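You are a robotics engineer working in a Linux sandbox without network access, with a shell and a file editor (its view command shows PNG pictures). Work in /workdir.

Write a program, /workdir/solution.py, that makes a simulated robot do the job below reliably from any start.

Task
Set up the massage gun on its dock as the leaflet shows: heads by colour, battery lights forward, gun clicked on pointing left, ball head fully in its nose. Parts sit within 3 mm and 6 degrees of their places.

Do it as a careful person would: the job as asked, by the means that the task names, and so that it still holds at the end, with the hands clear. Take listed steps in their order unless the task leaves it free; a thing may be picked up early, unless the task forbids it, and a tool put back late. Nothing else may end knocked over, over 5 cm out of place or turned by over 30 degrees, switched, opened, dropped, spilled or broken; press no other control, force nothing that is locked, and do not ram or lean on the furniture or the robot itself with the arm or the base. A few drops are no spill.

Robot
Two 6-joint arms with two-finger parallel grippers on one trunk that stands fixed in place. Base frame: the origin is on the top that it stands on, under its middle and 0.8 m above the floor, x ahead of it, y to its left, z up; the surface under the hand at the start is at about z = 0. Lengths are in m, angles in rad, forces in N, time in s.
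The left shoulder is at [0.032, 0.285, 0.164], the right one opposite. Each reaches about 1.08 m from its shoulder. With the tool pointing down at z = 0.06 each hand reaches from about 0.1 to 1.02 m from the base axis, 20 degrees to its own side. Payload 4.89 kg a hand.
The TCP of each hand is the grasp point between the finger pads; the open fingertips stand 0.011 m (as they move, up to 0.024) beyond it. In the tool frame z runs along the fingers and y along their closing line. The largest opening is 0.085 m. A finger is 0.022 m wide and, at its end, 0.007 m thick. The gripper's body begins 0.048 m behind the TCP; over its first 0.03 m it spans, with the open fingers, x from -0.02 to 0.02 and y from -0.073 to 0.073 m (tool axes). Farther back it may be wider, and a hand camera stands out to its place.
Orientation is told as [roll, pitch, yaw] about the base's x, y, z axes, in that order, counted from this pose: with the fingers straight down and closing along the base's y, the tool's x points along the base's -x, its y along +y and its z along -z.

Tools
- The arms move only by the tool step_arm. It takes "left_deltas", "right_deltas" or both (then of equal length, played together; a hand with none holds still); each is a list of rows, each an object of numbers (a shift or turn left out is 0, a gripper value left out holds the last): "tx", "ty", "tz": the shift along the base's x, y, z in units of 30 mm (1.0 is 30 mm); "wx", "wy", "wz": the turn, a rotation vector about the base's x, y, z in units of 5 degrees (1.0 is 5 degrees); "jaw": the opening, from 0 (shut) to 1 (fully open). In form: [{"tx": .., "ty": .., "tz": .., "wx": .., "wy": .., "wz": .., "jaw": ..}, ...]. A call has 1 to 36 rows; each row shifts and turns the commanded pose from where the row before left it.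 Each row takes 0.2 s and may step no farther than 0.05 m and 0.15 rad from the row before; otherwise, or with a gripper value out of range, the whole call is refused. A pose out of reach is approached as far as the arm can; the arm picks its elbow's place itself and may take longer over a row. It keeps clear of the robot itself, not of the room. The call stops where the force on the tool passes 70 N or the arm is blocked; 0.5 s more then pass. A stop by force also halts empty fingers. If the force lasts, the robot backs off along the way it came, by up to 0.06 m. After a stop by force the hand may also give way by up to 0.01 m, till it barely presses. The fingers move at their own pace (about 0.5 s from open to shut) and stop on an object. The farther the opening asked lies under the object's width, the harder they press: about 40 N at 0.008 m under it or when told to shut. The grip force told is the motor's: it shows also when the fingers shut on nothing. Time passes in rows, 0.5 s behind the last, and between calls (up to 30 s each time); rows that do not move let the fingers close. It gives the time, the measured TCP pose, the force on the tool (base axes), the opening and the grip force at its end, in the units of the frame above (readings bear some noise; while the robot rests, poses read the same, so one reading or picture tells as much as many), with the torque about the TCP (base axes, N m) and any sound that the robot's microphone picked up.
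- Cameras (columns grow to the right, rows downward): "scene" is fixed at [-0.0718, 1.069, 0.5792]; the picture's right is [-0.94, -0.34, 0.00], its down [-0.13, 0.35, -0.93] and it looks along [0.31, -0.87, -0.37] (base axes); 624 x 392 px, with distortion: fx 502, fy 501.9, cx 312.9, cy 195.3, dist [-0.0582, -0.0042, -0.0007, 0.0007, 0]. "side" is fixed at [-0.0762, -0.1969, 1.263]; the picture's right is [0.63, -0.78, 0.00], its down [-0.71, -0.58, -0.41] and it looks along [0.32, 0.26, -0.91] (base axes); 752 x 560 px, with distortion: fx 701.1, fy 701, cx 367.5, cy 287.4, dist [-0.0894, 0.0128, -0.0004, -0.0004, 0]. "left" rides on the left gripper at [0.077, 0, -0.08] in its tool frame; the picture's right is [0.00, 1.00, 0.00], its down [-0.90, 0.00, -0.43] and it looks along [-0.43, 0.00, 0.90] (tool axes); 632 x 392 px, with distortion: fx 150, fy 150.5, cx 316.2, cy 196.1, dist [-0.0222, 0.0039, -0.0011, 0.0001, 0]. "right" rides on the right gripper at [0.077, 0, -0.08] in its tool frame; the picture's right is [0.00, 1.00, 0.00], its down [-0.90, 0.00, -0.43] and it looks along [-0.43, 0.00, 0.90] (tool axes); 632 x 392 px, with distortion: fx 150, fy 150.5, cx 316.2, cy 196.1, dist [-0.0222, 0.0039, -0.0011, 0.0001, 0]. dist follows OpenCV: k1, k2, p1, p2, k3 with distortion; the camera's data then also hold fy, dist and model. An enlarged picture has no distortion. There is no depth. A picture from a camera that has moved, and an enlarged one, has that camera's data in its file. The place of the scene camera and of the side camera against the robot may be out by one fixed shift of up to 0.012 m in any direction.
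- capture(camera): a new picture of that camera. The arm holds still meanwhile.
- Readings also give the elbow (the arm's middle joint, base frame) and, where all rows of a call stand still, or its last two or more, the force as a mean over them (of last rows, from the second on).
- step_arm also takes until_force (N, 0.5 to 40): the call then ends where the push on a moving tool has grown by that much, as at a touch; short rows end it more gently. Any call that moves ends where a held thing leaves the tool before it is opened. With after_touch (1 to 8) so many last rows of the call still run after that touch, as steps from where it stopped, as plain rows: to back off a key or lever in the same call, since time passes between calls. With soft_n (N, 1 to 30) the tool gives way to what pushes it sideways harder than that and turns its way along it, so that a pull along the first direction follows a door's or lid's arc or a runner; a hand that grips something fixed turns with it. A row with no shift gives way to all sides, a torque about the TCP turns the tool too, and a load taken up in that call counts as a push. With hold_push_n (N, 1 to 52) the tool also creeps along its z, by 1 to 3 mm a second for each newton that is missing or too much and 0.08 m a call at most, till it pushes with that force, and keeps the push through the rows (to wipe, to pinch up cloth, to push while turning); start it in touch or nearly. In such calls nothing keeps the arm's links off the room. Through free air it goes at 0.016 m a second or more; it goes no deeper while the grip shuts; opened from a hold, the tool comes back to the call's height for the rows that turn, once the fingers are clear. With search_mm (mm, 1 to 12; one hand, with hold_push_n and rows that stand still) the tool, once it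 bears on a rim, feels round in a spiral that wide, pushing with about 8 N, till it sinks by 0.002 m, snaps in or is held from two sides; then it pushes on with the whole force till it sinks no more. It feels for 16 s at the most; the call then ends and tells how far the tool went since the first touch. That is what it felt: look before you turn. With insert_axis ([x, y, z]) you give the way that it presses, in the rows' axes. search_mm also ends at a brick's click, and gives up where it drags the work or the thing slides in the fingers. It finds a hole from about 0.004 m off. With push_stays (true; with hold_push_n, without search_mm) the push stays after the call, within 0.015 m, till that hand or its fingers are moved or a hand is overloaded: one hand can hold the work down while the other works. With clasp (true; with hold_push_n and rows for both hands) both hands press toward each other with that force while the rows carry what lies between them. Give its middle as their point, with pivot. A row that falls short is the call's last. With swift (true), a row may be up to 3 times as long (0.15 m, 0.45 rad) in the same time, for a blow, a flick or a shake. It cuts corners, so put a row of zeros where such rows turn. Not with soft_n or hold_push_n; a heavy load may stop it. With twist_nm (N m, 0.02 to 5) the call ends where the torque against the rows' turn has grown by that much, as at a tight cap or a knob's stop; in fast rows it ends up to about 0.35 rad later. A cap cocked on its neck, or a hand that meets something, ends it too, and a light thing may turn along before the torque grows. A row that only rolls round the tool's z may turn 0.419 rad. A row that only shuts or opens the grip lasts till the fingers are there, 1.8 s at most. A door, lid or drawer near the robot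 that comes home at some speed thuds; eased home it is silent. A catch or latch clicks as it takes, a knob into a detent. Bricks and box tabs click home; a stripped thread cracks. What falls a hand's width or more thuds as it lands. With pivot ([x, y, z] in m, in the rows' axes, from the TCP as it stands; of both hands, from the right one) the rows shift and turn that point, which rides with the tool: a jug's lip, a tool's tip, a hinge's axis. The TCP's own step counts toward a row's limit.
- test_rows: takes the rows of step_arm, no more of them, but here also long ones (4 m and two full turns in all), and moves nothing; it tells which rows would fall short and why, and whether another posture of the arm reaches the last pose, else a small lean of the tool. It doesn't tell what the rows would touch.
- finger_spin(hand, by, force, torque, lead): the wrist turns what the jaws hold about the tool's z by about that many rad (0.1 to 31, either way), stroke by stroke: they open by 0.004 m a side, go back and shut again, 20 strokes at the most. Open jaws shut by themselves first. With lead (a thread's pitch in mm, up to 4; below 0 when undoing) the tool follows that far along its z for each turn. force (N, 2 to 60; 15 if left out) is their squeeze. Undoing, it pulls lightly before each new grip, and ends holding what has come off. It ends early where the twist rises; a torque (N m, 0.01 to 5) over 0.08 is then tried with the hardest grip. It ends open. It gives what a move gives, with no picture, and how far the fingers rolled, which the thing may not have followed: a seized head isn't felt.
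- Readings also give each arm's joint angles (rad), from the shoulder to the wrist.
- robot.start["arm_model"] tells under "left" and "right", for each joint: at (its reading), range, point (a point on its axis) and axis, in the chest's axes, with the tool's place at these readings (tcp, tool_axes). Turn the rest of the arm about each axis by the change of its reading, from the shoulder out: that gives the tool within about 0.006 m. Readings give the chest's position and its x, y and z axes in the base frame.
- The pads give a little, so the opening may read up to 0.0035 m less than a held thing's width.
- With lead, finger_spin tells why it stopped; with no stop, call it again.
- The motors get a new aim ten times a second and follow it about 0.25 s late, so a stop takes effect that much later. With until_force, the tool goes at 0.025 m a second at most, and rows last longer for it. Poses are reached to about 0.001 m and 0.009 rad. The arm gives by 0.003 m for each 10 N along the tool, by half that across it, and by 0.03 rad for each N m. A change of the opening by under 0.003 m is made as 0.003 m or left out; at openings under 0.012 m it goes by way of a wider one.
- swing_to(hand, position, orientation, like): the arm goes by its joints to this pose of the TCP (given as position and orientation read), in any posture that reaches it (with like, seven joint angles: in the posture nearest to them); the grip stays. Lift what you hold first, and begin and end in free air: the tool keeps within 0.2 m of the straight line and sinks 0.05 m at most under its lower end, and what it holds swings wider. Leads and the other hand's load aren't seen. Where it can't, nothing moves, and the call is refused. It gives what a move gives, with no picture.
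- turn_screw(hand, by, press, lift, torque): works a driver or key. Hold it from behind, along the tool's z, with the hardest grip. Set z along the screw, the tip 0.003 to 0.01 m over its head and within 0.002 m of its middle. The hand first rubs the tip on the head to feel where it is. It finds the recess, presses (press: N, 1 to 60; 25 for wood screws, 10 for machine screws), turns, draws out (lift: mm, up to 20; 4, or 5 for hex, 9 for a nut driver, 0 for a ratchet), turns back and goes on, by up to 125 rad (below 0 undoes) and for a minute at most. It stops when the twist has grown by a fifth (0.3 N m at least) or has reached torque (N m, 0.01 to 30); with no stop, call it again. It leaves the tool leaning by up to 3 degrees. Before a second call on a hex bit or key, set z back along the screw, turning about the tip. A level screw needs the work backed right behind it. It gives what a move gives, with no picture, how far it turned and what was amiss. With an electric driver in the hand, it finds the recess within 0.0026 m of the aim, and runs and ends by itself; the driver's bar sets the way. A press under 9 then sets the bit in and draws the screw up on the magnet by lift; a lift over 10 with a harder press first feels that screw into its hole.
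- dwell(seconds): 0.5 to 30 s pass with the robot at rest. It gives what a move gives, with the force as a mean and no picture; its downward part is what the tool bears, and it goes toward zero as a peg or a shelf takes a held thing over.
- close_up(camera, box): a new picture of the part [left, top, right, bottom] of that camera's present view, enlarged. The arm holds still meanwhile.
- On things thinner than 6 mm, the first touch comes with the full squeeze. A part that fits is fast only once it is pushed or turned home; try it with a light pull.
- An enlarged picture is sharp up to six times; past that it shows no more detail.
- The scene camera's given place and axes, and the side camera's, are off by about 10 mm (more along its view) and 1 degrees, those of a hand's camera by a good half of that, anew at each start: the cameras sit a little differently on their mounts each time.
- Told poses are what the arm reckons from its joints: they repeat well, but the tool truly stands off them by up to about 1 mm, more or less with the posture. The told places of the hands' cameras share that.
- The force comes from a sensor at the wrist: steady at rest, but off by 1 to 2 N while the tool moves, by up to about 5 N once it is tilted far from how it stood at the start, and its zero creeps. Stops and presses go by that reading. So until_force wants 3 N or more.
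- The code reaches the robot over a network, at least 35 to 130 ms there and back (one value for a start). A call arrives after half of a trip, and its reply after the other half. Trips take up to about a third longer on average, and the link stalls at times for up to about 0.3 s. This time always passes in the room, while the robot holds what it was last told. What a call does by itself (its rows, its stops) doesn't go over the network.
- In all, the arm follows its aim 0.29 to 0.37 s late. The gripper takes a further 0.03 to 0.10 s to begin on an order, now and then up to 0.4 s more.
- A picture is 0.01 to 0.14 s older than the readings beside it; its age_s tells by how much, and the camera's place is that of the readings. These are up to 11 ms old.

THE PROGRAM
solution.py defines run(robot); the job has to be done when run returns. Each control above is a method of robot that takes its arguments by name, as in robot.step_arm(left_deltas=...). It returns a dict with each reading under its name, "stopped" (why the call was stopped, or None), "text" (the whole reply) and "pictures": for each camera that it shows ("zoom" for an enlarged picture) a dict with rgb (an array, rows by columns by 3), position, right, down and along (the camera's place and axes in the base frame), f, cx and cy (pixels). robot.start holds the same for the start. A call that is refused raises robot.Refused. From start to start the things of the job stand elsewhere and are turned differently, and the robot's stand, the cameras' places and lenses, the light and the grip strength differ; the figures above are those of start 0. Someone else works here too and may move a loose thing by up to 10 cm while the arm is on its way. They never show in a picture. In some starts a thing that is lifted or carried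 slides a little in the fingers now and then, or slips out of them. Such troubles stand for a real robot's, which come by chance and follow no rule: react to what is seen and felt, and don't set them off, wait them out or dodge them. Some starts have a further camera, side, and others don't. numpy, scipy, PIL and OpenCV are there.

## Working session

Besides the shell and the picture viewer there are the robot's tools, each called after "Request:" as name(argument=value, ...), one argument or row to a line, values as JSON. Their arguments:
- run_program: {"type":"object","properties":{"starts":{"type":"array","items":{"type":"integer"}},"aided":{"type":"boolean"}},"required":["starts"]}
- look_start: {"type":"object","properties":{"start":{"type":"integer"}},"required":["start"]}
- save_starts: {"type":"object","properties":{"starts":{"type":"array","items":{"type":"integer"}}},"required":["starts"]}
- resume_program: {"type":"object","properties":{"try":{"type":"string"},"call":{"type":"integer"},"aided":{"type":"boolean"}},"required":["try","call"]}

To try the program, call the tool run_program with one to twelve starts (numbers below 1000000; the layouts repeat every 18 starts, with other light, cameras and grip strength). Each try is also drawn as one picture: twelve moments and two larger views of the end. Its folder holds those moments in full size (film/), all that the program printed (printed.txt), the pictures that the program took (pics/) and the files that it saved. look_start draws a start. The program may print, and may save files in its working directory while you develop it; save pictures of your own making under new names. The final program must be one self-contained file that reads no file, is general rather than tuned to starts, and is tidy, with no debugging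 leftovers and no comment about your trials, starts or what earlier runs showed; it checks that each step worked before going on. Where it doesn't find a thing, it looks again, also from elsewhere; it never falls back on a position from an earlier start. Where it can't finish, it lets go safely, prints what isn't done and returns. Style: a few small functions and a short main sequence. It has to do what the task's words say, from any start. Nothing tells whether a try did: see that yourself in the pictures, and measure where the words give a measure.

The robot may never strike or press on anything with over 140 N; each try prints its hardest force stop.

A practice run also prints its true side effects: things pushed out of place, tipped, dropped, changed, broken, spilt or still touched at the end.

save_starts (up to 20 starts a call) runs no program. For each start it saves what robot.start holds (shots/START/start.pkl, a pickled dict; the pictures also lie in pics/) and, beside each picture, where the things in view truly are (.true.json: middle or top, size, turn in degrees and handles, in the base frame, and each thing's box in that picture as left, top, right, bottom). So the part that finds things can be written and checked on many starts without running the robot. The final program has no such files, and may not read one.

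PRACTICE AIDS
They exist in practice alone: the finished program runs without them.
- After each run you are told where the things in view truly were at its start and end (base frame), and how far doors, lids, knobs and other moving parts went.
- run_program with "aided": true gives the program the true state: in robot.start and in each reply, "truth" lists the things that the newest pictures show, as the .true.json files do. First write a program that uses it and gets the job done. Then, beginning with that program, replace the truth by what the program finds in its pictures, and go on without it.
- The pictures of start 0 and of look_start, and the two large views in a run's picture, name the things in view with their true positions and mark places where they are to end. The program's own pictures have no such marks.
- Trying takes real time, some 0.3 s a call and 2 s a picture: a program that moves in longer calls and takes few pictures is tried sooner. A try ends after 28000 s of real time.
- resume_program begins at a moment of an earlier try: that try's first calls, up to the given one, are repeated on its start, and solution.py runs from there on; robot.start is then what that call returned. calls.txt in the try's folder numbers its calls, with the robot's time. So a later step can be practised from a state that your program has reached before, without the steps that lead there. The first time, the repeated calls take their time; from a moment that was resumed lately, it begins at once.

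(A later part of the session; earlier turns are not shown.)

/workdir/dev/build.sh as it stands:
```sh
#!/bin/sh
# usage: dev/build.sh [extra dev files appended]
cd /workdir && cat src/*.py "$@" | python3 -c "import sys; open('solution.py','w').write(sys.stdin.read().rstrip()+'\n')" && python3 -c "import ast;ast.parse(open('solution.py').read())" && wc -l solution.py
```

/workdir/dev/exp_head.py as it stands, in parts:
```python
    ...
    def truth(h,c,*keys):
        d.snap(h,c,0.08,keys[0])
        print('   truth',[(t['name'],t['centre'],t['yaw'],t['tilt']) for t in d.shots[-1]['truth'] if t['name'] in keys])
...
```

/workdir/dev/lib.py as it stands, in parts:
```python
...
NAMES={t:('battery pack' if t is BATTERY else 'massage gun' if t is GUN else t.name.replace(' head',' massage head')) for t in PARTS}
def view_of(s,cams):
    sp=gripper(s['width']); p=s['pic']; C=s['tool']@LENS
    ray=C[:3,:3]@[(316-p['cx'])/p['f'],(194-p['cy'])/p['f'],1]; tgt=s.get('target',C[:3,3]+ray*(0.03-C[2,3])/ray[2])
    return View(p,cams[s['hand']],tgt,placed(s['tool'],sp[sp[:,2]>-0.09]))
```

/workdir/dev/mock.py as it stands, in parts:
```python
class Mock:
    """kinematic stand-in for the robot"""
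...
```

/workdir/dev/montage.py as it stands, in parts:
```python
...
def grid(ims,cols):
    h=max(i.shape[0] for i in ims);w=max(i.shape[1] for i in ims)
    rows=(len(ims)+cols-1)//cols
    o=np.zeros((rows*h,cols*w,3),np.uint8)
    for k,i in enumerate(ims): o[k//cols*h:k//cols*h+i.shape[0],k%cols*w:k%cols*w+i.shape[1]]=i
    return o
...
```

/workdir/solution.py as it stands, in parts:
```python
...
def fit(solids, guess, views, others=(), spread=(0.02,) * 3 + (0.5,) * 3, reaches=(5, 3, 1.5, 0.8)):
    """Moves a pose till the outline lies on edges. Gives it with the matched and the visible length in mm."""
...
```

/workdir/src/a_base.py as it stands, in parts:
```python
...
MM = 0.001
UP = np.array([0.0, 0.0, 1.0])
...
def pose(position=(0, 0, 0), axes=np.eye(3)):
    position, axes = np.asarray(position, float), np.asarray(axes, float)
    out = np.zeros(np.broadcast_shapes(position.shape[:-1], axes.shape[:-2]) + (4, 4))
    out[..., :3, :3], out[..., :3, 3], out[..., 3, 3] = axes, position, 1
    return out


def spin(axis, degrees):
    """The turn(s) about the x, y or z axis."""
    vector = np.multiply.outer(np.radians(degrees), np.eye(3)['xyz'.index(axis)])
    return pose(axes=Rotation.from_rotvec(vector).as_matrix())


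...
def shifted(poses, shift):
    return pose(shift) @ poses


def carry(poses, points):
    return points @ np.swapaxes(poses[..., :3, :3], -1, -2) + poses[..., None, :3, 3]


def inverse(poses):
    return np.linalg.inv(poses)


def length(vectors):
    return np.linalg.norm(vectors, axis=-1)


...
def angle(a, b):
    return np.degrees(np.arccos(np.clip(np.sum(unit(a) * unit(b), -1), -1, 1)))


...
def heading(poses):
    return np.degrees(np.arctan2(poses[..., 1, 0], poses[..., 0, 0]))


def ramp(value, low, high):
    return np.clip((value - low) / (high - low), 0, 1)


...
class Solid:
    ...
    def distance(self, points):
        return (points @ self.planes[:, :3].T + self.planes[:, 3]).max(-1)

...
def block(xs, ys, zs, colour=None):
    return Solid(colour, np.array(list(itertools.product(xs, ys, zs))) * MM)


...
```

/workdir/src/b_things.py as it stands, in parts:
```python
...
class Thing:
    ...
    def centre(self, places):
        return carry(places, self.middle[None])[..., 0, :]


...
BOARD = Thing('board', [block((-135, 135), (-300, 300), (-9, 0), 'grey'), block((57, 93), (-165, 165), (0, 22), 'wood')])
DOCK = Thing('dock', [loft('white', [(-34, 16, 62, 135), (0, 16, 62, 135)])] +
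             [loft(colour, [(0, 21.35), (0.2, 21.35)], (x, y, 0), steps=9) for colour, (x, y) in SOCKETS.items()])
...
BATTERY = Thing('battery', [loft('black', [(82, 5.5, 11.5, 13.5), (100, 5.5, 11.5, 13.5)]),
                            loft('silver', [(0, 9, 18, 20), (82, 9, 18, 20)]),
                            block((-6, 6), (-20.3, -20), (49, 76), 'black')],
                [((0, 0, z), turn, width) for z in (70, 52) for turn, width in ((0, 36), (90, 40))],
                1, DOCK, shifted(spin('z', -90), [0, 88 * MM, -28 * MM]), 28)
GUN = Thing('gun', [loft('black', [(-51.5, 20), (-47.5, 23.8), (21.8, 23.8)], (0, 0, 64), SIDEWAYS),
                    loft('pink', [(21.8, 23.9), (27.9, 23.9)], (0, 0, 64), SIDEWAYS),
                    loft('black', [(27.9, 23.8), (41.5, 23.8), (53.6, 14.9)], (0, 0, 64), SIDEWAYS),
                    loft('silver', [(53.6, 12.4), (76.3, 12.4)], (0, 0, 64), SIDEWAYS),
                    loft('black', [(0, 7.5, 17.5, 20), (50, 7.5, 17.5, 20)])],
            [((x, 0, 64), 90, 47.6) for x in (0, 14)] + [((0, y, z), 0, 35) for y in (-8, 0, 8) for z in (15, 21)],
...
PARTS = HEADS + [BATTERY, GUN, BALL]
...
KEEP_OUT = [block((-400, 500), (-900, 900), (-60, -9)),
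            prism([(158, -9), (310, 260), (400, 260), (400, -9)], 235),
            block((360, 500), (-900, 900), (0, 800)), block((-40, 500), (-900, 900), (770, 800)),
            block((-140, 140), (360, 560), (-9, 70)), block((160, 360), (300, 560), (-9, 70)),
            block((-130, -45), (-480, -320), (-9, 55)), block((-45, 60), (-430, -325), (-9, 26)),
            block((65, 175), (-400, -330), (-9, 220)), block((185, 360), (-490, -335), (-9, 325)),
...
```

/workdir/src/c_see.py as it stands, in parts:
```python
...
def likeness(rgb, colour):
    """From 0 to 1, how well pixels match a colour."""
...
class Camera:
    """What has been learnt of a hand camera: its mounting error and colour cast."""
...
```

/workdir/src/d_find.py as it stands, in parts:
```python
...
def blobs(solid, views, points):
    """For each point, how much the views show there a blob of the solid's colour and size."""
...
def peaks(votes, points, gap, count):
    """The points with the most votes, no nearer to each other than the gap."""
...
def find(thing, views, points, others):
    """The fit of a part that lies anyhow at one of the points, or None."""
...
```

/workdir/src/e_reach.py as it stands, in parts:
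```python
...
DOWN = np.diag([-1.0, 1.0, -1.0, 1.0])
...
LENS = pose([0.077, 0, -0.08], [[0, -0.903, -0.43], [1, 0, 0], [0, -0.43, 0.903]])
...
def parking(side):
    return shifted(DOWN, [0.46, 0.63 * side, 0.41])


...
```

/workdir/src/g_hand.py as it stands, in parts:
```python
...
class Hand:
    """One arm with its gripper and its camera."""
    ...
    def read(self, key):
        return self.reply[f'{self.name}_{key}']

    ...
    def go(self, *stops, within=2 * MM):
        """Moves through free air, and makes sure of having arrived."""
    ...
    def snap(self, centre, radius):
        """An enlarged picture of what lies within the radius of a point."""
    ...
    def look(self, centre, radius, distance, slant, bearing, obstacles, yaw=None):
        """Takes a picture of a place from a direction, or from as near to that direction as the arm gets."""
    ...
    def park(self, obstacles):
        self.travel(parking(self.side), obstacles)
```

```bash
cd /workdir && cat >> dev/lib.py <<'E'
def true_place(t,thing):
    """pose from truth (yaw,tilt) is ambiguous when tilted; gives centre only"""
    return np.array(t['centre'])
def load_survey(f):
    D=pickle.load(open(f,'rb')); cams=dict(left=Camera(),right=Camera()); S=D['shots']
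    l,r,dock,board=pickle.load(open(f.replace('survey','cal'),'rb')); cams['left'].__dict__.update(l); cams['right'].__dict__.update(r)
    return D,[view_of(s,cams) for s in S],dock,pose([*board[:2,3],0.009])@spin('z',heading(board))
E
cat > /tmp/f.py <<'E'
exec(open('/workdir/dev/lib.py').read())
for f in sorted(glob.glob('/workdir/runs/%s*/survey.pkl'%sys.argv[1])):
    D,V,dock,board=load_survey(f); print(f[14:26],len(V))
    pts=carry(board,np.mgrid[-200:170:6,-420:420:6,0:110:6].reshape(3,-1).T*MM)
    others=[(s,dock) for s in DOCK.solids[:1]]+[(BOARD.solids[1],board)]
    pts=pts[np.all([s.distance(carry(inverse(p),pts))>0.006 for s,p in others],0)]
    ims=[];res={}
    for th in PARTS:
        t=time.time(); fit=find(th,V[1:],pts,others); tr=D['truth'].get(NAMES[th])
        if fit is None: print('  ',th.name,'NONE'); continue
        c=th.centre(fit.place); res[th]=fit.place
        print('  %-13s'%th.name,((c-tr['centre'])*1000).round(1),'tilt %.1f/%d'%(angle(fit.place[:3,2],UP),tr['tilt']),'yaw %.1f/%d'%(heading(fit.place),tr['yaw']),'share %.2f vis %d'%(fit.share,fit.visible),'%.1fs'%(time.time()-t))
    pickle.dump({k.name:v for k,v in res.items()},open(f.replace('survey','found'),'wb'))
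E
python3 /tmp/f.py 015_start113
```

```text
015_start113 21
  fork head     [-0.4 -0.5 -1.5] tilt 1.1/0 yaw -90.7/-90 share 0.80 vis 1647 6.2s
  bullet head   [ 0.2 -0.8  0.4] tilt 89.1/90 yaw -118.9/-117 share 0.78 vis 1934 5.0s
  flat head     [-0.8 -0.2 -1. ] tilt 1.9/0 yaw 144.5/-90 share 0.92 vis 1510 5.2s
  spiked head   [-0.4 -0.2 -1.3] tilt 1.1/0 yaw -18.8/-90 share 0.90 vis 1307 17.0s
  cushion head  [-0.7  0.2 -1. ] tilt 2.5/0 yaw 92.1/-90 share 0.90 vis 1389 4.6s
  wedge head    [-0.2 -0.8 -0.2] tilt 0.7/0 yaw -104.1/-103 share 0.74 vis 1014 4.0s
  battery       [ 21.4 -92.3 -34.4] tilt 88.4/0 yaw -177.8/151 share 0.36 vis 2625 4.4s
  gun           [ 15.7  12.7 -32.8] tilt 113.7/86 yaw -15.2/13 share 0.22 vis 2218 6.5s
  ball head     [ 0.   0.  -0.1] tilt 89.7/90 yaw 0.3/-90 share 0.81 vis 1250 2.5s
```

```bash
cd /workdir && cat > /tmp/v.py <<'E'
exec(open('/workdir/dev/lib.py').read())
D,V,dock,board=load_survey('/workdir/runs/015_start113/survey.pkl')
ims=[]
for v in [V[k] for k in (7,8,17,18,19,20)]:
    rgb=v.raw*v.camera.gains
    ims.append((np.clip(rgb,0,1)[...,::-1]*255).astype(np.uint8))
    p=likeness(rgb,'black')*ramp(rgb.max(-1),0.45,0.12)
    ims.append(cv2.cvtColor((p*255).astype(np.uint8),cv2.COLOR_GRAY2BGR))
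cv2.imwrite('/workdir/view/a.png',grid(ims,4)[::1,::1])
E
python3 /tmp/v.py; python3 -c "
import cv2;i=cv2.imread('/workdir/view/a.png');cv2.imwrite('/workdir/view/a.png',cv2.resize(i,None,fx=.75,fy=.75,interpolation=cv2.INTER_AREA))"
```

```text
(no output)
```

View /workdir/view/a.png

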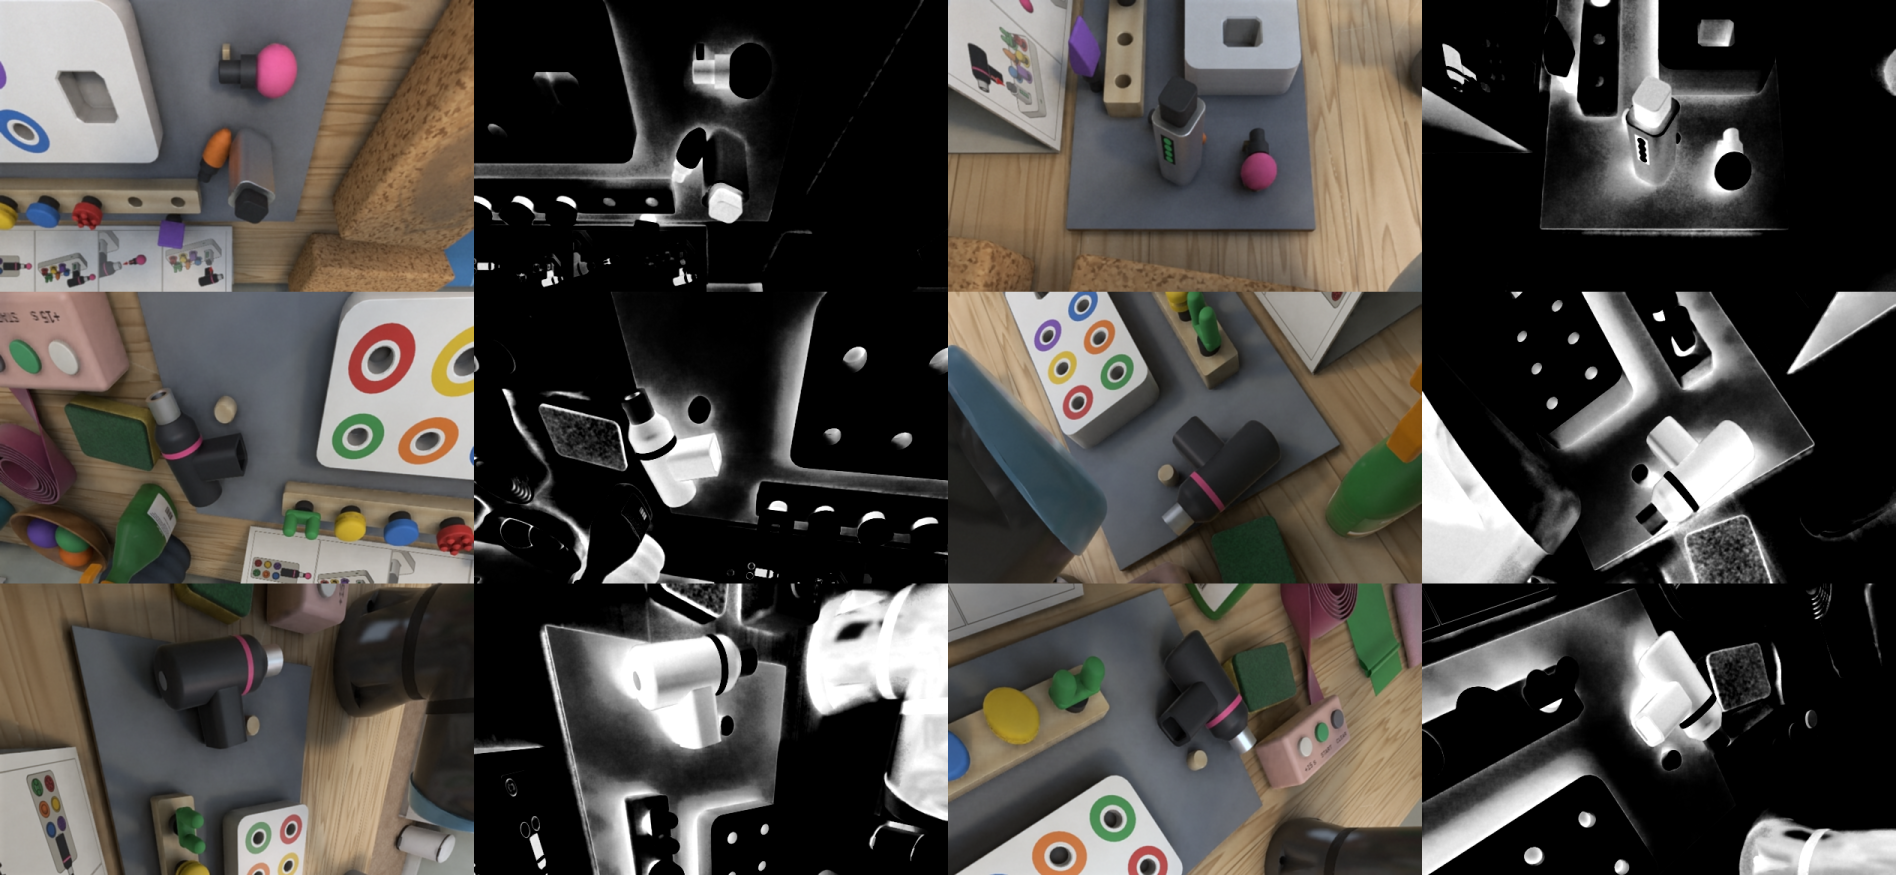

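```bash
cd /workdir && cat > /tmp/g.py <<'E'
exec(open('/workdir/dev/lib.py').read())
for f in sorted(glob.glob('/workdir/runs/015*/survey.pkl')):
    D,V,dock,board=load_survey(f); print(f[14:26],len(V)); V=V[1:]
    pts=carry(board,np.mgrid[-200:170:6,-420:420:6,0:110:6].reshape(3,-1).T*MM)
    others=[(s,dock) for s in DOCK.solids[:1]]+[(BOARD.solids[1],board)]
    pts=pts[np.all([s.distance(carry(inverse(p),pts))>0.006 for s,p in others],0)]
    for th,sol in ((BATTERY,0),(GUN,0),(GUN,1)):
        tr=D['truth'].get(NAMES[th]); 
        if tr is None: continue
        vt=blobs(th.solids[sol],V,pts); pk=peaks(vt,pts,0.02,40)
        d=[length(p-tr['centre']) for p in pk]
        print(th.name,sol,tr['centre'],tr['tilt'],tr['yaw'],[(k,(np.round((pk[k]-tr['centre'])*1000)).tolist()) for k in range(len(pk)) if d[k]<0.055][:4])
E
python3 /tmp/g.py
```

```text
015_start110 18
battery 0 [0.313, 0.245, 0.059] 0 -107.0 [(1, [4.0, 5.0, 28.0]), (7, [4.0, -7.0, 46.0])]
gun 0 [0.319, -0.31, 0.032] 86 13.0 [(0, [11.0, 26.0, -11.0]), (2, [11.0, 38.0, 7.0]), (3, [23.0, 14.0, -23.0]), (5, [29.0, 26.0, 1.0])]
gun 1 [0.319, -0.31, 0.032] 86 13.0 [(14, [-7.0, -16.0, 13.0])]
015_start113 21
battery 0 [0.331, 0.128, 0.059] 0 151.0 [(1, [5.0, -1.0, 28.0]), (11, [-7.0, -13.0, 40.0]), (29, [16.0, -37.0, -20.0]), (35, [22.0, -19.0, -32.0])]
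gun 0 [0.328, -0.36, 0.032] 86 13.0 [(0, [12.0, 31.0, -11.0]), (1, [18.0, 13.0, -23.0]), (2, [-0.0, 37.0, 7.0]), (4, [24.0, 19.0, 1.0])]
gun 1 [0.328, -0.36, 0.032] 86 13.0 [(10, [-13.0, -16.0, 13.0]), (28, [-7.0, -35.0, 1.0]), (30, [-7.0, -29.0, 31.0]), (33, [-7.0, -17.0, -11.0])]
015_start114 17
battery 0 [0.452, 0.116, 0.059] 0 -33.0 [(2, [3.0, 3.0, 34.0]), (12, [-9.0, -9.0, 46.0])]
gun 0 [0.278, -0.382, 0.053] 0 0.0 [(4, [15.0, 21.0, -14.0]), (7, [3.0, 33.0, 10.0]), (13, [21.0, 9.0, -38.0]), (14, [39.0, 21.0, 22.0])]
gun 1 [0.278, -0.382, 0.053] 0 0.0 []
015_start117 18
battery 0 [0.343, 0.275, 0.053] 23 -100.0 [(1, [5.0, 11.0, 34.0]), (38, [5.0, 29.0, 22.0])]
gun 0 [0.352, -0.307, 0.032] 86 -128.0 [(4, [-18.0, 47.0, 13.0]), (8, [23.0, -31.0, -23.0]), (11, [-6.0, 35.0, -11.0]), (19, [18.0, -13.0, -11.0])]
gun 1 [0.352, -0.307, 0.032] 86 -128.0 [(14, [-18.0, 29.0, 19.0])]
015_start119 18
battery 0 [0.425, 0.198, 0.059] 0 114.0 [(0, [5.0, 3.0, 34.0]), (4, [-7.0, -9.0, 46.0]), (25, [17.0, 16.0, 22.0]), (27, [35.0, 4.0, 22.0])]
gun 0 [0.251, -0.274, 0.032] 86 176.0 [(1, [-31.0, 29.0, -11.0]), (4, [-19.0, 17.0, -23.0]), (5, [-14.0, 35.0, 1.0]), (6, [-43.0, 10.0, -23.0])]
gun 1 [0.251, -0.274, 0.032] 86 176.0 [(10, [16.0, 35.0, 13.0]), (14, [17.0, 17.0, -5.0]), (16, [23.0, 5.0, -23.0])]
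015_start123 18
battery 0 [0.402, 0.211, 0.059] 0 -18.0 [(0, [5.0, 3.0, 28.0]), (2, [-7.0, -9.0, 40.0])]
gun 0 [0.278, -0.282, 0.053] 0 0.0 [(1, [24.0, -2.0, -44.0]), (2, [12.0, -21.0, -38.0]), (3, [36.0, 16.0, -14.0]), (5, [12.0, 15.0, -26.0])]
gun 1 [0.278, -0.282, 0.053] 0 0.0 [(13, [-6.0, -3.0, 28.0]), (15, [0.0, -15.0, 10.0])]
```

```bash
cd /workdir && cat > dev/collect.py <<'E'
import pickle,time
def run(robot):
    shots=[]; truth={}
    class Spy:
        start=robot.start
        def __getattr__(s,k): return getattr(robot,k)
        def close_up(s,**k):
            r=robot.close_up(**k); h=hands[k['camera']]
            shots.append(dict(hand=k['camera'],tag=tag,pic=r['pictures']['zoom'],tool=h.pose,width=h.read('width')))
            for t in r['truth']: truth[t['name']]=t
            return r
    hands={n:Hand(Spy(),n) for n in('left','right')}
    for t in robot.start['truth']: truth[t['name']]=t
    Y0=round((truth['ball massage head']['centre'][1]-0.231)*20)/20
    board=pose([0.32,Y0,0.009])
    obst=[(s,board) for s in KEEP_OUT+[block((-200,200),(-400,400),(0,105))]]
    L,R=hands['left'],hands['right']
    R.go(shifted(R.pose,UP*(0.38-R.pose[2,3])),parking(-1))
    L.go(shifted(L.pose,UP*(0.38-L.pose[2,3])),shifted(DOWN,[0.38,0,0.38]))
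    tag='over'; shots_=L.snap(np.array([0.32,0,0]),0.3); shots[-1]['target']=np.array([0.32,0,0])
    for h in (L,R):
        middle,flank=carry(board,np.array([[0,0,0.04],[0,0.23*h.side,0.04]]))
        for aim,slant,bearing,yaw in ((0,30,-120,-110),(0,30,-20,0),(0,0,0,110),(1,35,180,180),(1,35,90,180),(1,35,0,0),(1,35,-100,0)):
            tag='cal' if aim==0 else 'survey'
            if not h.look((middle,flank)[aim],0.15,0.32,slant,bearing*h.side,obst,yaw*h.side): print('no view',h.name,bearing); continue
            shots[-1]['target']=(middle,flank)[aim]
            if aim: tag='cal'; h.snap(middle,0.15); shots[-1]['target']=middle
        if h is L: h.park(obst)
    pickle.dump(dict(shots=shots,truth=truth,Y0=Y0),open('survey.pkl','wb'))
E
cat > /tmp/m.py <<'E'
exec(open('/workdir/dev/lib.py').read()); exec(open('/workdir/dev/mock.py').read()); exec(open('/workdir/dev/collect.py').read())
import os; os.chdir('/tmp')
for n in (0,12):
    m=Mock(n); run(m); print(m.clock)
    for s in pickle.load(open('survey.pkl','rb'))['shots']:
        T=s['tool']; print(s['hand'],s['tag'],(T@LENS)[:3,3].round(2),T[:3,2].round(2),T[:3,0].round(2))
E
python3 /tmp/m.py; dev/build.sh dev/collect.py
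```

```text
113.40000000000096
left over [0.3  0.   0.46] [ 0.  0. -1.] [-1.  0.  0.]
left cal [ 0.23 -0.02  0.35] [ 0.29  0.21 -0.93] [0.45 0.83 0.32]
left cal [ 0.47 -0.    0.33] [-0.47  0.17 -0.87] [-0.79 -0.53  0.32]
left cal [0.32 0.05 0.37] [ 0.  0. -1.] [ 0.5  -0.87  0.  ]
left survey [0.15 0.2  0.31] [ 0.52  0.24 -0.82] [ 0.85 -0.07  0.52]
left cal [0.15 0.2  0.31] [ 0.52  0.24 -0.82] [ 0.85 -0.07  0.52]
left survey [0.32 0.46 0.31] [-0.   -0.57 -0.82] [ 0.5  -0.71  0.5 ]
left cal [0.32 0.46 0.31] [-0.   -0.57 -0.82] [ 0.5  -0.71  0.5 ]
left survey [0.45 0.28 0.34] [-0.41 -0.   -0.91] [-0.91  0.    0.41]
left cal [0.45 0.28 0.34] [-0.41 -0.   -0.91] [-0.91  0.    0.41]
left survey [0.29 0.1  0.31] [ 0.1   0.56 -0.82] [-0.99  0.03 -0.1 ]
left cal [0.29 0.1  0.31] [ 0.1   0.56 -0.82] [-0.99  0.03 -0.1 ]
right cal [0.29 0.09 0.37] [ 0.08 -0.14 -0.99] [-0.01 -0.99  0.14]
right cal [0.47 0.1  0.33] [-0.47 -0.17 -0.87] [-0.79  0.53  0.32]
right cal [0.32 0.05 0.37] [ 0.  0. -1.] [-0.  1.  0.]
right survey [ 0.14 -0.18  0.31] [ 0.57  0.   -0.82] [0.82 0.   0.57]
right cal [ 0.14 -0.18  0.31] [ 0.57  0.   -0.82] [0.82 0.   0.57]
right survey [ 0.4  -0.35  0.31] [-0.24  0.52 -0.82] [ 0.97  0.07 -0.24]
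right cal [ 0.4  -0.35  0.31] [-0.24  0.52 -0.82] [ 0.97  0.07 -0.24]
right survey [ 0.45 -0.18  0.34] [-0.41 -0.   -0.91] [-0.79 -0.5   0.36]
right cal [ 0.45 -0.18  0.34] [-0.41 -0.   -0.91] [-0.79 -0.5   0.36]
right survey [0.29 0.   0.31] [ 0.1  -0.56 -0.82] [-0.99 -0.03 -0.1 ]
right cal [0.29 0.   0.31] [ 0.1  -0.56 -0.82] [-0.99 -0.03 -0.1 ]
101.30000000000082
left over [0.3  0.   0.46] [ 0.  0. -1.] [-1.  0.  0.]
left cal [ 0.29 -0.19  0.37] [ 0.08  0.14 -0.99] [-0.87  0.5  -0.  ]
left cal [ 0.47 -0.2   0.33] [-0.47  0.17 -0.87] [-0.48 -0.87  0.09]
left cal [ 0.32 -0.15  0.37] [ 0.  0. -1.] [-0. -1.  0.]
left survey [0.19 0.08 0.34] [ 0.41 -0.   -0.91] [ 0.79 -0.5   0.36]
left cal [0.19 0.08 0.34] [ 0.41 -0.   -0.91] [ 0.79 -0.5   0.36]
left survey [0.32 0.26 0.31] [-0.   -0.57 -0.82] [ 0.5   0.71 -0.5 ]
left cal [0.32 0.26 0.31] [-0.   -0.57 -0.82] [ 0.5   0.71 -0.5 ]
left survey [0.45 0.08 0.34] [-0.41 -0.   -0.91] [-0.91 -0.    0.41]
left cal [0.45 0.08 0.34] [-0.41 -0.   -0.91] [-0.91 -0.    0.41]
left survey [ 0.29 -0.1   0.31] [ 0.1   0.56 -0.82] [-0.99  0.03 -0.1 ]
left cal [ 0.29 -0.1   0.31] [ 0.1   0.56 -0.82] [-0.99  0.03 -0.1 ]
right cal [ 0.24 -0.01  0.33] [ 0.25 -0.43 -0.87] [ 0.43 -0.75  0.5 ]
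right cal [ 0.47 -0.1   0.33] [-0.47 -0.17 -0.87] [-0.74 -0.45  0.49]
right cal [ 0.32 -0.15  0.37] [ 0.  0. -1.] [0.5  0.87 0.  ]
right survey [ 0.2  -0.24  0.31] [ 0.37 -0.44 -0.82] [0.93 0.09 0.37]
right cal [ 0.2  -0.24  0.31] [ 0.37 -0.44 -0.82] [0.93 0.09 0.37]
right survey [ 0.32 -0.56  0.31] [-0.    0.57 -0.82] [0.87 0.41 0.29]
right cal [ 0.32 -0.56  0.31] [-0.    0.57 -0.82] [0.87 0.41 0.29]
right survey [ 0.45 -0.38  0.34] [-0.41  0.   -0.91] [-0.79 -0.5   0.36]
right cal [ 0.45 -0.38  0.34] [-0.41  0.   -0.91] [-0.79 -0.5   0.36]
right survey [ 0.29 -0.2   0.31] [ 0.1  -0.56 -0.82] [-0.99 -0.03 -0.1 ]
right cal [ 0.29 -0.2   0.31] [ 0.1  -0.56 -0.82] [-0.99 -0.03 -0.1 ]
755 solution.py
```

Request:
run_program(
  starts=[188,189,191,192,193,195,196,197],
  aided=true,
)

```text
start 188: the program ran to its end; ended at 122 s after 45 calls; force stops 0; side effects: none; picture: runs/016_start188/film.png
truly, at the start (base frame, m): flat massage head middle [0.395, -0.078, 0.037], turned -90.0 degrees; bullet massage head middle [0.362, 0.098, 0.043], turned -4.0 degrees; fork massage head middle [0.395, -0.188, 0.047], turned -90.0 degrees; wedge massage head middle [0.395, 0.032, 0.046], turned -90.0 degrees; cushion massage head middle [0.395, -0.133, 0.041], turned -90.0 degrees; spiked massage head middle [0.395, -0.023, 0.041], turned -90.0 degrees; battery pack middle [0.308, 0.221, 0.059], turned 57.0 degrees; ball massage head middle [0.25, 0.181, 0.029], turned -90.0 degrees; massage gun middle [0.337, -0.304, 0.032], turned 133.0 degrees; mat spray trigger middle [0.41, -0.419, 0.18], turned to -0.0 degrees (shut 0.0, open 20.0); foam roller middle [0.58, -0.46, 0.165], turned 0.0 degrees; massage gun leaflet middle [0.568, -0.05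, 0.133], turned -90.0 degrees; mat spray middle [0.44, -0.415, 0.112], turned 8.0 degrees; yoga block middle [0.572, 0.388, 0.038], turned 84.0 degrees; sponge middle [0.325, -0.425, 0.016]; massage gun work board middle [0.32, -0.05, 0.016], turned -90.0 degrees
truly, at the end (base frame, m): flat massage head middle [0.395, -0.078, 0.037], turned -90.0 degrees; bullet massage head middle [0.362, 0.098, 0.043], turned -4.0 degrees; fork massage head middle [0.395, -0.188, 0.047], turned -90.0 degrees; wedge massage head middle [0.395, 0.032, 0.046], turned -90.0 degrees; cushion massage head middle [0.395, -0.133, 0.041], turned -90.0 degrees; spiked massage head middle [0.395, -0.023, 0.041], turned -90.0 degrees; battery pack middle [0.308, 0.221, 0.059], turned 57.0 degrees; ball massage head middle [0.25, 0.181, 0.029], turned -90.0 degrees; massage gun middle [0.337, -0.304, 0.032], turned 133.0 degrees; massage gun work board middle [0.32, -0.05, 0.016], turned -90.0 degrees; charging dock middle [0.265, -0.05, 0.026], turned -90.0 degrees; massage gun leaflet middle [0.568, -0.05, 0.133], turned -90.0 degrees; mat spray trigger middle [0.41, -0.419, 0.18], turned to -0.0 degrees (shut 0.0, open 20.0); mat spray middle [0.44, -0.415, 0.112], turned 8.0 degrees; add key middle [0.231, -0.405, 0.059], slid to -0.0 (shut 0.0, open 0.002); sponge middle [0.325, -0.425, 0.016]
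truly, parts that move: mat spray trigger turns from 0 (shut) to 20 (open) degrees: -0 at the start, -0 to -0 on the way, -0 at the end; add key slides from 0 (shut) to 2 (open) mm: -0 at the start, -0 to -0 on the way, -0 at the end; start key slides from 0 (shut) to 2 (open) mm: -0 at the start, -0 to -0 on the way, -0 at the end; clear key slides from 0 (shut) to 2 (open) mm: -0 at the start, -0 to -0 on the way, -0 at the end

start 189: the program ran to its end; ended at 121 s after 45 calls; force stops 0; side effects: none; picture: runs/016_start189/film.png
truly, at the start (base frame, m): flat massage head middle [0.395, -0.078, 0.037], turned -90.0 degrees; bullet massage head middle [0.352, 0.121, 0.043], turned -159.0 degrees; fork massage head middle [0.366, -0.19, 0.046], turned -90.0 degrees; wedge massage head middle [0.362, 0.065, 0.042], turned -5.0 degrees; cushion massage head middle [0.424, -0.145, 0.041], turned 8.0 degrees; spiked massage head middle [0.395, -0.023, 0.041], turned -90.0 degrees; battery pack middle [0.343, 0.275, 0.053], turned -100.0 degrees; ball massage head middle [0.25, 0.181, 0.029], turned -90.0 degrees; massage gun middle [0.352, -0.307, 0.032], turned -128.0 degrees; mat spray trigger middle [0.41, -0.419, 0.18], turned to -0.0 degrees (shut 0.0, open 20.0); foam roller middle [0.58, -0.46, 0.165], turned 0.0 degrees; mat spray middle [0.44, -0.415, 0.112], turned 8.0 degrees; massage gun leaflet middle [0.568, -0.05, 0.133], turned -90.0 degrees; sponge middle [0.325, -0.425, 0.016]; add key middle [0.231, -0.405, 0.059], slid to -0.0 (shut 0.0, open 0.002); start key middle [0.231, -0.445, 0.059], slid to -0.0 (shut 0.0, open 0.002)
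truly, at the end (base frame, m): flat massage head middle [0.395, -0.078, 0.037], turned -90.0 degrees; bullet massage head middle [0.352, 0.121, 0.043], turned -159.0 degrees; fork massage head middle [0.366, -0.19, 0.046], turned -90.0 degrees; wedge massage head middle [0.362, 0.065, 0.042], turned -5.0 degrees; cushion massage head middle [0.424, -0.145, 0.041], turned 8.0 degrees; spiked massage head middle [0.395, -0.023, 0.041], turned -90.0 degrees; battery pack middle [0.343, 0.275, 0.053], turned -100.0 degrees; ball massage head middle [0.25, 0.181, 0.029], turned -90.0 degrees; massage gun middle [0.352, -0.307, 0.032], turned -128.0 degrees; massage gun work board middle [0.32, -0.05, 0.016], turned -90.0 degrees; charging dock middle [0.265, -0.05, 0.026], turned -90.0 degrees; massage gun leaflet middle [0.568, -0.05, 0.133], turned -90.0 degrees; mat spray trigger middle [0.41, -0.419, 0.18], turned to -0.0 degrees (shut 0.0, open 20.0); mat spray middle [0.44, -0.415, 0.112], turned 8.0 degrees; add key middle [0.231, -0.405, 0.059], slid to -0.0 (shut 0.0, open 0.002); sponge middle [0.325, -0.425, 0.016]
truly, parts that move: mat spray trigger turns from 0 (shut) to 20 (open) degrees: -0 at the start, -0 to -0 on the way, -0 at the end; add key slides from 0 (shut) to 2 (open) mm: -0 at the start, -0 to -0 on the way, -0 at the end; start key slides from 0 (shut) to 2 (open) mm: -0 at the start, -0 to -0 on the way, -0 at the end; middle bench drawer slides from 0 (shut) to 360 (open) mm: 0 at the start, 0 to 0 on the way, 0 at the end; clear key slides from 0 (shut) to 2 (open) mm: -0 at the start, -0 to -0 on the way, -0 at the end

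start 191: the program ran to its end; ended at 120 s after 45 calls; force stops 0; side effects: none; picture: runs/016_start191/film.png
truly, at the start (base frame, m): flat massage head middle [0.395, -0.078, 0.037], turned -90.0 degrees; bullet massage head middle [0.424, 0.105, 0.047], turned -114.0 degrees; fork massage head middle [0.395, -0.188, 0.047], turned -90.0 degrees; wedge massage head middle [0.395, 0.032, 0.046], turned -90.0 degrees; cushion massage head middle [0.395, -0.133, 0.041], turned -90.0 degrees; spiked massage head middle [0.395, -0.023, 0.041], turned -90.0 degrees; battery pack middle [0.425, 0.198, 0.059], turned 114.0 degrees; ball massage head middle [0.25, 0.181, 0.029], turned -90.0 degrees; massage gun middle [0.251, -0.274, 0.032], turned 176.0 degrees; mat spray trigger middle [0.41, -0.419, 0.18], turned to -0.0 degrees (shut 0.0, open 20.0); massage gun leaflet middle [0.568, -0.05, 0.133], turned -90.0 degrees; foam roller middle [0.58, -0.46, 0.165], turned 0.0 degrees; mat spray middle [0.44, -0.415, 0.112], turned 8.0 degrees; sponge middle [0.325, -0.425, 0.016]; add key middle [0.231, -0.405, 0.059], slid to -0.0 (shut 0.0, open 0.002); start key middle [0.231, -0.445, 0.059], slid to -0.0 (shut 0.0, open 0.002)
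truly, at the end (base frame, m): flat massage head middle [0.395, -0.078, 0.037], turned -90.0 degrees; bullet massage head middle [0.424, 0.105, 0.047], turned -114.0 degrees; fork massage head middle [0.395, -0.188, 0.047], turned -90.0 degrees; wedge massage head middle [0.395, 0.032, 0.046], turned -90.0 degrees; cushion massage head middle [0.395, -0.133, 0.041], turned -90.0 degrees; spiked massage head middle [0.395, -0.023, 0.041], turned -90.0 degrees; battery pack middle [0.425, 0.198, 0.059], turned 114.0 degrees; ball massage head middle [0.25, 0.181, 0.029], turned -90.0 degrees; massage gun middle [0.251, -0.274, 0.032], turned 176.0 degrees; massage gun work board middle [0.32, -0.05, 0.016], turned -90.0 degrees; charging dock middle [0.265, -0.05, 0.026], turned -90.0 degrees; massage gun leaflet middle [0.568, -0.05, 0.133], turned -90.0 degrees; mat spray trigger middle [0.41, -0.419, 0.18], turned to -0.0 degrees (shut 0.0, open 20.0); mat spray middle [0.44, -0.415, 0.112], turned 8.0 degrees; add key middle [0.231, -0.405, 0.059], slid to -0.0 (shut 0.0, open 0.002); sponge middle [0.325, -0.425, 0.016]
truly, parts that move: mat spray trigger turns from 0 (shut) to 20 (open) degrees: -0 at the start, -0 to -0 on the way, -0 at the end; add key slides from 0 (shut) to 2 (open) mm: -0 at the start, -0 to -0 on the way, -0 at the end; start key slides from 0 (shut) to 2 (open) mm: -0 at the start, -0 to -0 on the way, -0 at the end; clear key slides from 0 (shut) to 2 (open) mm: -0 at the start, -0 to -0 on the way, -0 at the end

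start 192: the program ran to its end; ended at 108 s after 44 calls; force stops 0; side effects: none; picture: runs/016_start192/film.png
truly, at the start (base frame, m): flat massage head middle [0.395, -0.178, 0.037], turned -90.0 degrees; bullet massage head middle [0.395, -0.012, 0.047], turned -90.0 degrees; fork massage head middle [0.361, -0.296, 0.043], turned -109.0 degrees; wedge massage head middle [0.395, -0.068, 0.046], turned -90.0 degrees; cushion massage head middle [0.395, -0.233, 0.041], turned -90.0 degrees; spiked massage head middle [0.395, -0.123, 0.041], turned -90.0 degrees; battery pack middle [0.452, 0.105, 0.059], turned 99.0 degrees; ball massage head middle [0.25, 0.081, 0.029], turned -90.0 degrees; massage gun middle [0.257, -0.369, 0.032], turned -177.0 degrees; mat spray trigger middle [0.41, -0.519, 0.18], turned to -0.0 degrees (shut 0.0, open 20.0); mat spray middle [0.44, -0.515, 0.112], turned 8.0 degrees; foam roller middle [0.58, -0.56, 0.165], turned 0.0 degrees; sponge middle [0.325, -0.525, 0.016]; add key middle [0.231, -0.505, 0.059], slid to -0.0 (shut 0.0, open 0.002); start key middle [0.231, -0.545, 0.059], slid to -0.0 (shut 0.0, open 0.002); clear key middle [0.231, -0.585, 0.059], slid to -0.0 (shut 0.0, open 0.002)
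truly, at the end (base frame, m): flat massage head middle [0.395, -0.178, 0.037], turned -90.0 degrees; bullet massage head middle [0.395, -0.012, 0.047], turned -90.0 degrees; fork massage head middle [0.361, -0.296, 0.043], turned -109.0 degrees; wedge massage head middle [0.395, -0.068, 0.046], turned -90.0 degrees; cushion massage head middle [0.395, -0.233, 0.041], turned -90.0 degrees; spiked massage head middle [0.395, -0.123, 0.041], turned -90.0 degrees; battery pack middle [0.452, 0.105, 0.059], turned 99.0 degrees; ball massage head middle [0.25, 0.081, 0.029], turned -90.0 degrees; massage gun middle [0.257, -0.369, 0.032], turned -177.0 degrees; massage gun work board middle [0.32, -0.15, 0.016], turned -90.0 degrees; charging dock middle [0.265, -0.15, 0.026], turned -90.0 degrees; massage gun leaflet middle [0.568, -0.15, 0.133], turned -90.0 degrees; mat spray trigger middle [0.41, -0.519, 0.18], turned to -0.0 degrees (shut 0.0, open 20.0); mat spray middle [0.44, -0.515, 0.112], turned 8.0 degrees; add key middle [0.231, -0.505, 0.059], slid to -0.0 (shut 0.0, open 0.002); sponge middle [0.325, -0.525, 0.016]
truly, parts that move: mat spray trigger turns from 0 (shut) to 20 (open) degrees: -0 at the start, -0 to -0 on the way, -0 at the end; add key slides from 0 (shut) to 2 (open) mm: -0 at the start, -0 to -0 on the way, -0 at the end; start key slides from 0 (shut) to 2 (open) mm: -0 at the start, -0 to -0 on the way, -0 at the end; clear key slides from 0 (shut) to 2 (open) mm: -0 at the start, -0 to -0 on the way, -0 at the end

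start 193: the program ran to its end; ended at 113 s after 45 calls; force stops 0; side effects: none; picture: runs/016_start193/film.png
truly, at the start (base frame, m): flat massage head middle [0.395, -0.028, 0.037], turned -90.0 degrees; bullet massage head middle [0.439, 0.139, 0.043], turned 105.0 degrees; fork massage head middle [0.395, -0.138, 0.047], turned -90.0 degrees; wedge massage head middle [0.395, 0.082, 0.046], turned -90.0 degrees; cushion massage head middle [0.395, -0.083, 0.041], turned -90.0 degrees; spiked massage head middle [0.427, 0.029, 0.037], turned 107.0 degrees; battery pack middle [0.314, 0.179, 0.059], turned -125.0 degrees; ball massage head middle [0.25, 0.231, 0.029], turned -90.0 degrees; massage gun middle [0.349, -0.238, 0.032], turned -121.0 degrees; mat spray trigger middle [0.41, -0.369, 0.18], turned to -0.0 degrees (shut 0.0, open 20.0); foam roller middle [0.58, -0.41, 0.165], turned 0.0 degrees; massage gun leaflet middle [0.568, 0.0, 0.133], turned -90.0 degrees; mat spray middle [0.44, -0.365, 0.112], turned 8.0 degrees; sponge middle [0.325, -0.375, 0.016]; add key middle [0.231, -0.355, 0.059], slid to -0.0 (shut 0.0, open 0.002); start key middle [0.231, -0.395, 0.059], slid to -0.0 (shut 0.0, open 0.002)
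truly, at the end (base frame, m): flat massage head middle [0.395, -0.028, 0.037], turned -90.0 degrees; bullet massage head middle [0.439, 0.139, 0.043], turned 105.0 degrees; fork massage head middle [0.395, -0.138, 0.047], turned -90.0 degrees; wedge massage head middle [0.395, 0.082, 0.046], turned -90.0 degrees; cushion massage head middle [0.395, -0.083, 0.041], turned -90.0 degrees; spiked massage head middle [0.427, 0.029, 0.037], turned 107.0 degrees; battery pack middle [0.314, 0.179, 0.059], turned -125.0 degrees; ball massage head middle [0.25, 0.231, 0.029], turned -90.0 degrees; massage gun middle [0.349, -0.238, 0.032], turned -121.0 degrees; massage gun work board middle [0.32, 0.0, 0.016], turned -90.0 degrees; charging dock middle [0.265, 0.0, 0.026], turned -90.0 degrees; massage gun leaflet middle [0.568, 0.0, 0.133], turned -90.0 degrees; mat spray trigger middle [0.41, -0.369, 0.18], turned to -0.0 degrees (shut 0.0, open 20.0); mat spray middle [0.44, -0.365, 0.112], turned 8.0 degrees; add key middle [0.231, -0.355, 0.059], slid to -0.0 (shut 0.0, open 0.002); sponge middle [0.325, -0.375, 0.016]
truly, parts that move: mat spray trigger turns from 0 (shut) to 20 (open) degrees: -0 at the start, -0 to -0 on the way, -0 at the end; add key slides from 0 (shut) to 2 (open) mm: -0 at the start, -0 to -0 on the way, -0 at the end; start key slides from 0 (shut) to 2 (open) mm: -0 at the start, -0 to -0 on the way, -0 at the end; clear key slides from 0 (shut) to 2 (open) mm: -0 at the start, -0 to -0 on the way, -0 at the end

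start 195: the simulator could not run this start; take another

start 196: the program ran to its end; ended at 113 s after 45 calls; force stops 0; side effects: none; picture: runs/016_start196/film.png
truly, at the start (base frame, m): flat massage head middle [0.395, -0.028, 0.037], turned -90.0 degrees; bullet massage head middle [0.395, 0.138, 0.047], turned -90.0 degrees; fork massage head middle [0.395, -0.138, 0.047], turned -90.0 degrees; wedge massage head middle [0.439, 0.054, 0.042], turned -73.0 degrees; cushion massage head middle [0.395, -0.083, 0.041], turned -90.0 degrees; spiked massage head middle [0.395, 0.027, 0.041], turned -90.0 degrees; battery pack middle [0.38, 0.269, 0.059], turned 24.0 degrees; ball massage head middle [0.25, 0.231, 0.029], turned -90.0 degrees; massage gun middle [0.355, -0.246, 0.032], turned 11.0 degrees; mat spray trigger middle [0.41, -0.369, 0.18], turned to -0.0 degrees (shut 0.0, open 20.0); foam roller middle [0.58, -0.41, 0.165], turned 0.0 degrees; mat spray middle [0.44, -0.365, 0.112], turned 8.0 degrees; massage gun leaflet middle [0.568, 0.013, 0.133], turned -90.0 degrees; sponge middle [0.325, -0.375, 0.016]; add key middle [0.231, -0.355, 0.059], slid to -0.0 (shut 0.0, open 0.002); start key middle [0.231, -0.395, 0.059], slid to -0.0 (shut 0.0, open 0.002)
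truly, at the end (base frame, m): flat massage head middle [0.395, -0.028, 0.037], turned -90.0 degrees; bullet massage head middle [0.395, 0.138, 0.047], turned -90.0 degrees; fork massage head middle [0.395, -0.138, 0.047], turned -90.0 degrees; wedge massage head middle [0.439, 0.054, 0.042], turned -73.0 degrees; cushion massage head middle [0.395, -0.083, 0.041], turned -90.0 degrees; spiked massage head middle [0.395, 0.027, 0.041], turned -90.0 degrees; battery pack middle [0.38, 0.269, 0.059], turned 24.0 degrees; ball massage head middle [0.25, 0.231, 0.029], turned -90.0 degrees; massage gun middle [0.355, -0.246, 0.032], turned 11.0 degrees; massage gun work board middle [0.32, 0.0, 0.016], turned -90.0 degrees; charging dock middle [0.265, 0.0, 0.026], turned -90.0 degrees; massage gun leaflet middle [0.568, 0.013, 0.133], turned -90.0 degrees; mat spray trigger middle [0.41, -0.369, 0.18], turned to -0.0 degrees (shut 0.0, open 20.0); mat spray middle [0.44, -0.365, 0.112], turned 8.0 degrees; add key middle [0.231, -0.355, 0.059], slid to -0.0 (shut 0.0, open 0.002); sponge middle [0.325, -0.375, 0.016]
truly, parts that move: mat spray trigger turns from 0 (shut) to 20 (open) degrees: -0 at the start, -0 to -0 on the way, -0 at the end; add key slides from 0 (shut) to 2 (open) mm: -0 at the start, -0 to -0 on the way, -0 at the end; start key slides from 0 (shut) to 2 (open) mm: -0 at the start, -0 to -0 on the way, -0 at the end; clear key slides from 0 (shut) to 2 (open) mm: -0 at the start, -0 to -0 on the way, -0 at the end

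start 197: the program ran to its end; ended at 120 s after 45 calls; force stops 0; side effects: none; picture: runs/016_start197/film.png
truly, at the start (base frame, m): flat massage head middle [0.395, -0.078, 0.037], turned -90.0 degrees; bullet massage head middle [0.356, 0.116, 0.043], turned -104.0 degrees; fork massage head middle [0.395, -0.188, 0.047], turned -90.0 degrees; wedge massage head middle [0.359, 0.028, 0.042], turned 67.0 degrees; cushion massage head middle [0.395, -0.133, 0.041], turned -90.0 degrees; spiked massage head middle [0.395, -0.023, 0.041], turned -90.0 degrees; battery pack middle [0.4, 0.209, 0.059], turned -179.0 degrees; ball massage head middle [0.25, 0.181, 0.029], turned -90.0 degrees; massage gun middle [0.249, -0.319, 0.032], turned 118.0 degrees; mat spray trigger middle [0.41, -0.419, 0.18], turned to -0.0 degrees (shut 0.0, open 20.0); massage gun leaflet middle [0.568, -0.05, 0.133], turned -90.0 degrees; foam roller middle [0.58, -0.46, 0.165], turned 0.0 degrees; mat spray middle [0.44, -0.415, 0.112], turned 8.0 degrees; sponge middle [0.325, -0.425, 0.016]; add key middle [0.231, -0.405, 0.059], slid to -0.0 (shut 0.0, open 0.002); start key middle [0.231, -0.445, 0.059], slid to -0.0 (shut 0.0, open 0.002)
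truly, at the end (base frame, m): flat massage head middle [0.395, -0.078, 0.037], turned -90.0 degrees; bullet massage head middle [0.356, 0.116, 0.043], turned -104.0 degrees; fork massage head middle [0.395, -0.188, 0.047], turned -90.0 degrees; wedge massage head middle [0.359, 0.028, 0.042], turned 67.0 degrees; cushion massage head middle [0.395, -0.133, 0.041], turned -90.0 degrees; spiked massage head middle [0.395, -0.023, 0.041], turned -90.0 degrees; battery pack middle [0.4, 0.209, 0.059], turned -179.0 degrees; ball massage head middle [0.25, 0.181, 0.029], turned -90.0 degrees; massage gun middle [0.249, -0.319, 0.032], turned 118.0 degrees; massage gun work board middle [0.32, -0.05, 0.016], turned -90.0 degrees; charging dock middle [0.265, -0.05, 0.026], turned -90.0 degrees; massage gun leaflet middle [0.568, -0.05, 0.133], turned -90.0 degrees; mat spray trigger middle [0.41, -0.419, 0.18], turned to -0.0 degrees (shut 0.0, open 20.0); mat spray middle [0.44, -0.415, 0.112], turned 8.0 degrees; add key middle [0.231, -0.405, 0.059], slid to -0.0 (shut 0.0, open 0.002); sponge middle [0.325, -0.425, 0.016]
truly, parts that move: mat spray trigger turns from 0 (shut) to 20 (open) degrees: -0 at the start, -0 to -0 on the way, -0 at the end; add key slides from 0 (shut) to 2 (open) mm: -0 at the start, -0 to -0 on the way, -0 at the end; start key slides from 0 (shut) to 2 (open) mm: -0 at the start, -0 to -0 on the way, -0 at the end; middle bench drawer slides from 0 (shut) to 360 (open) mm: 0 at the start, 0 to 0 on the way, 0 at the end; clear key slides from 0 (shut) to 2 (open) mm: -0 at the start, -0 to -0 on the way, -0 at the end
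```

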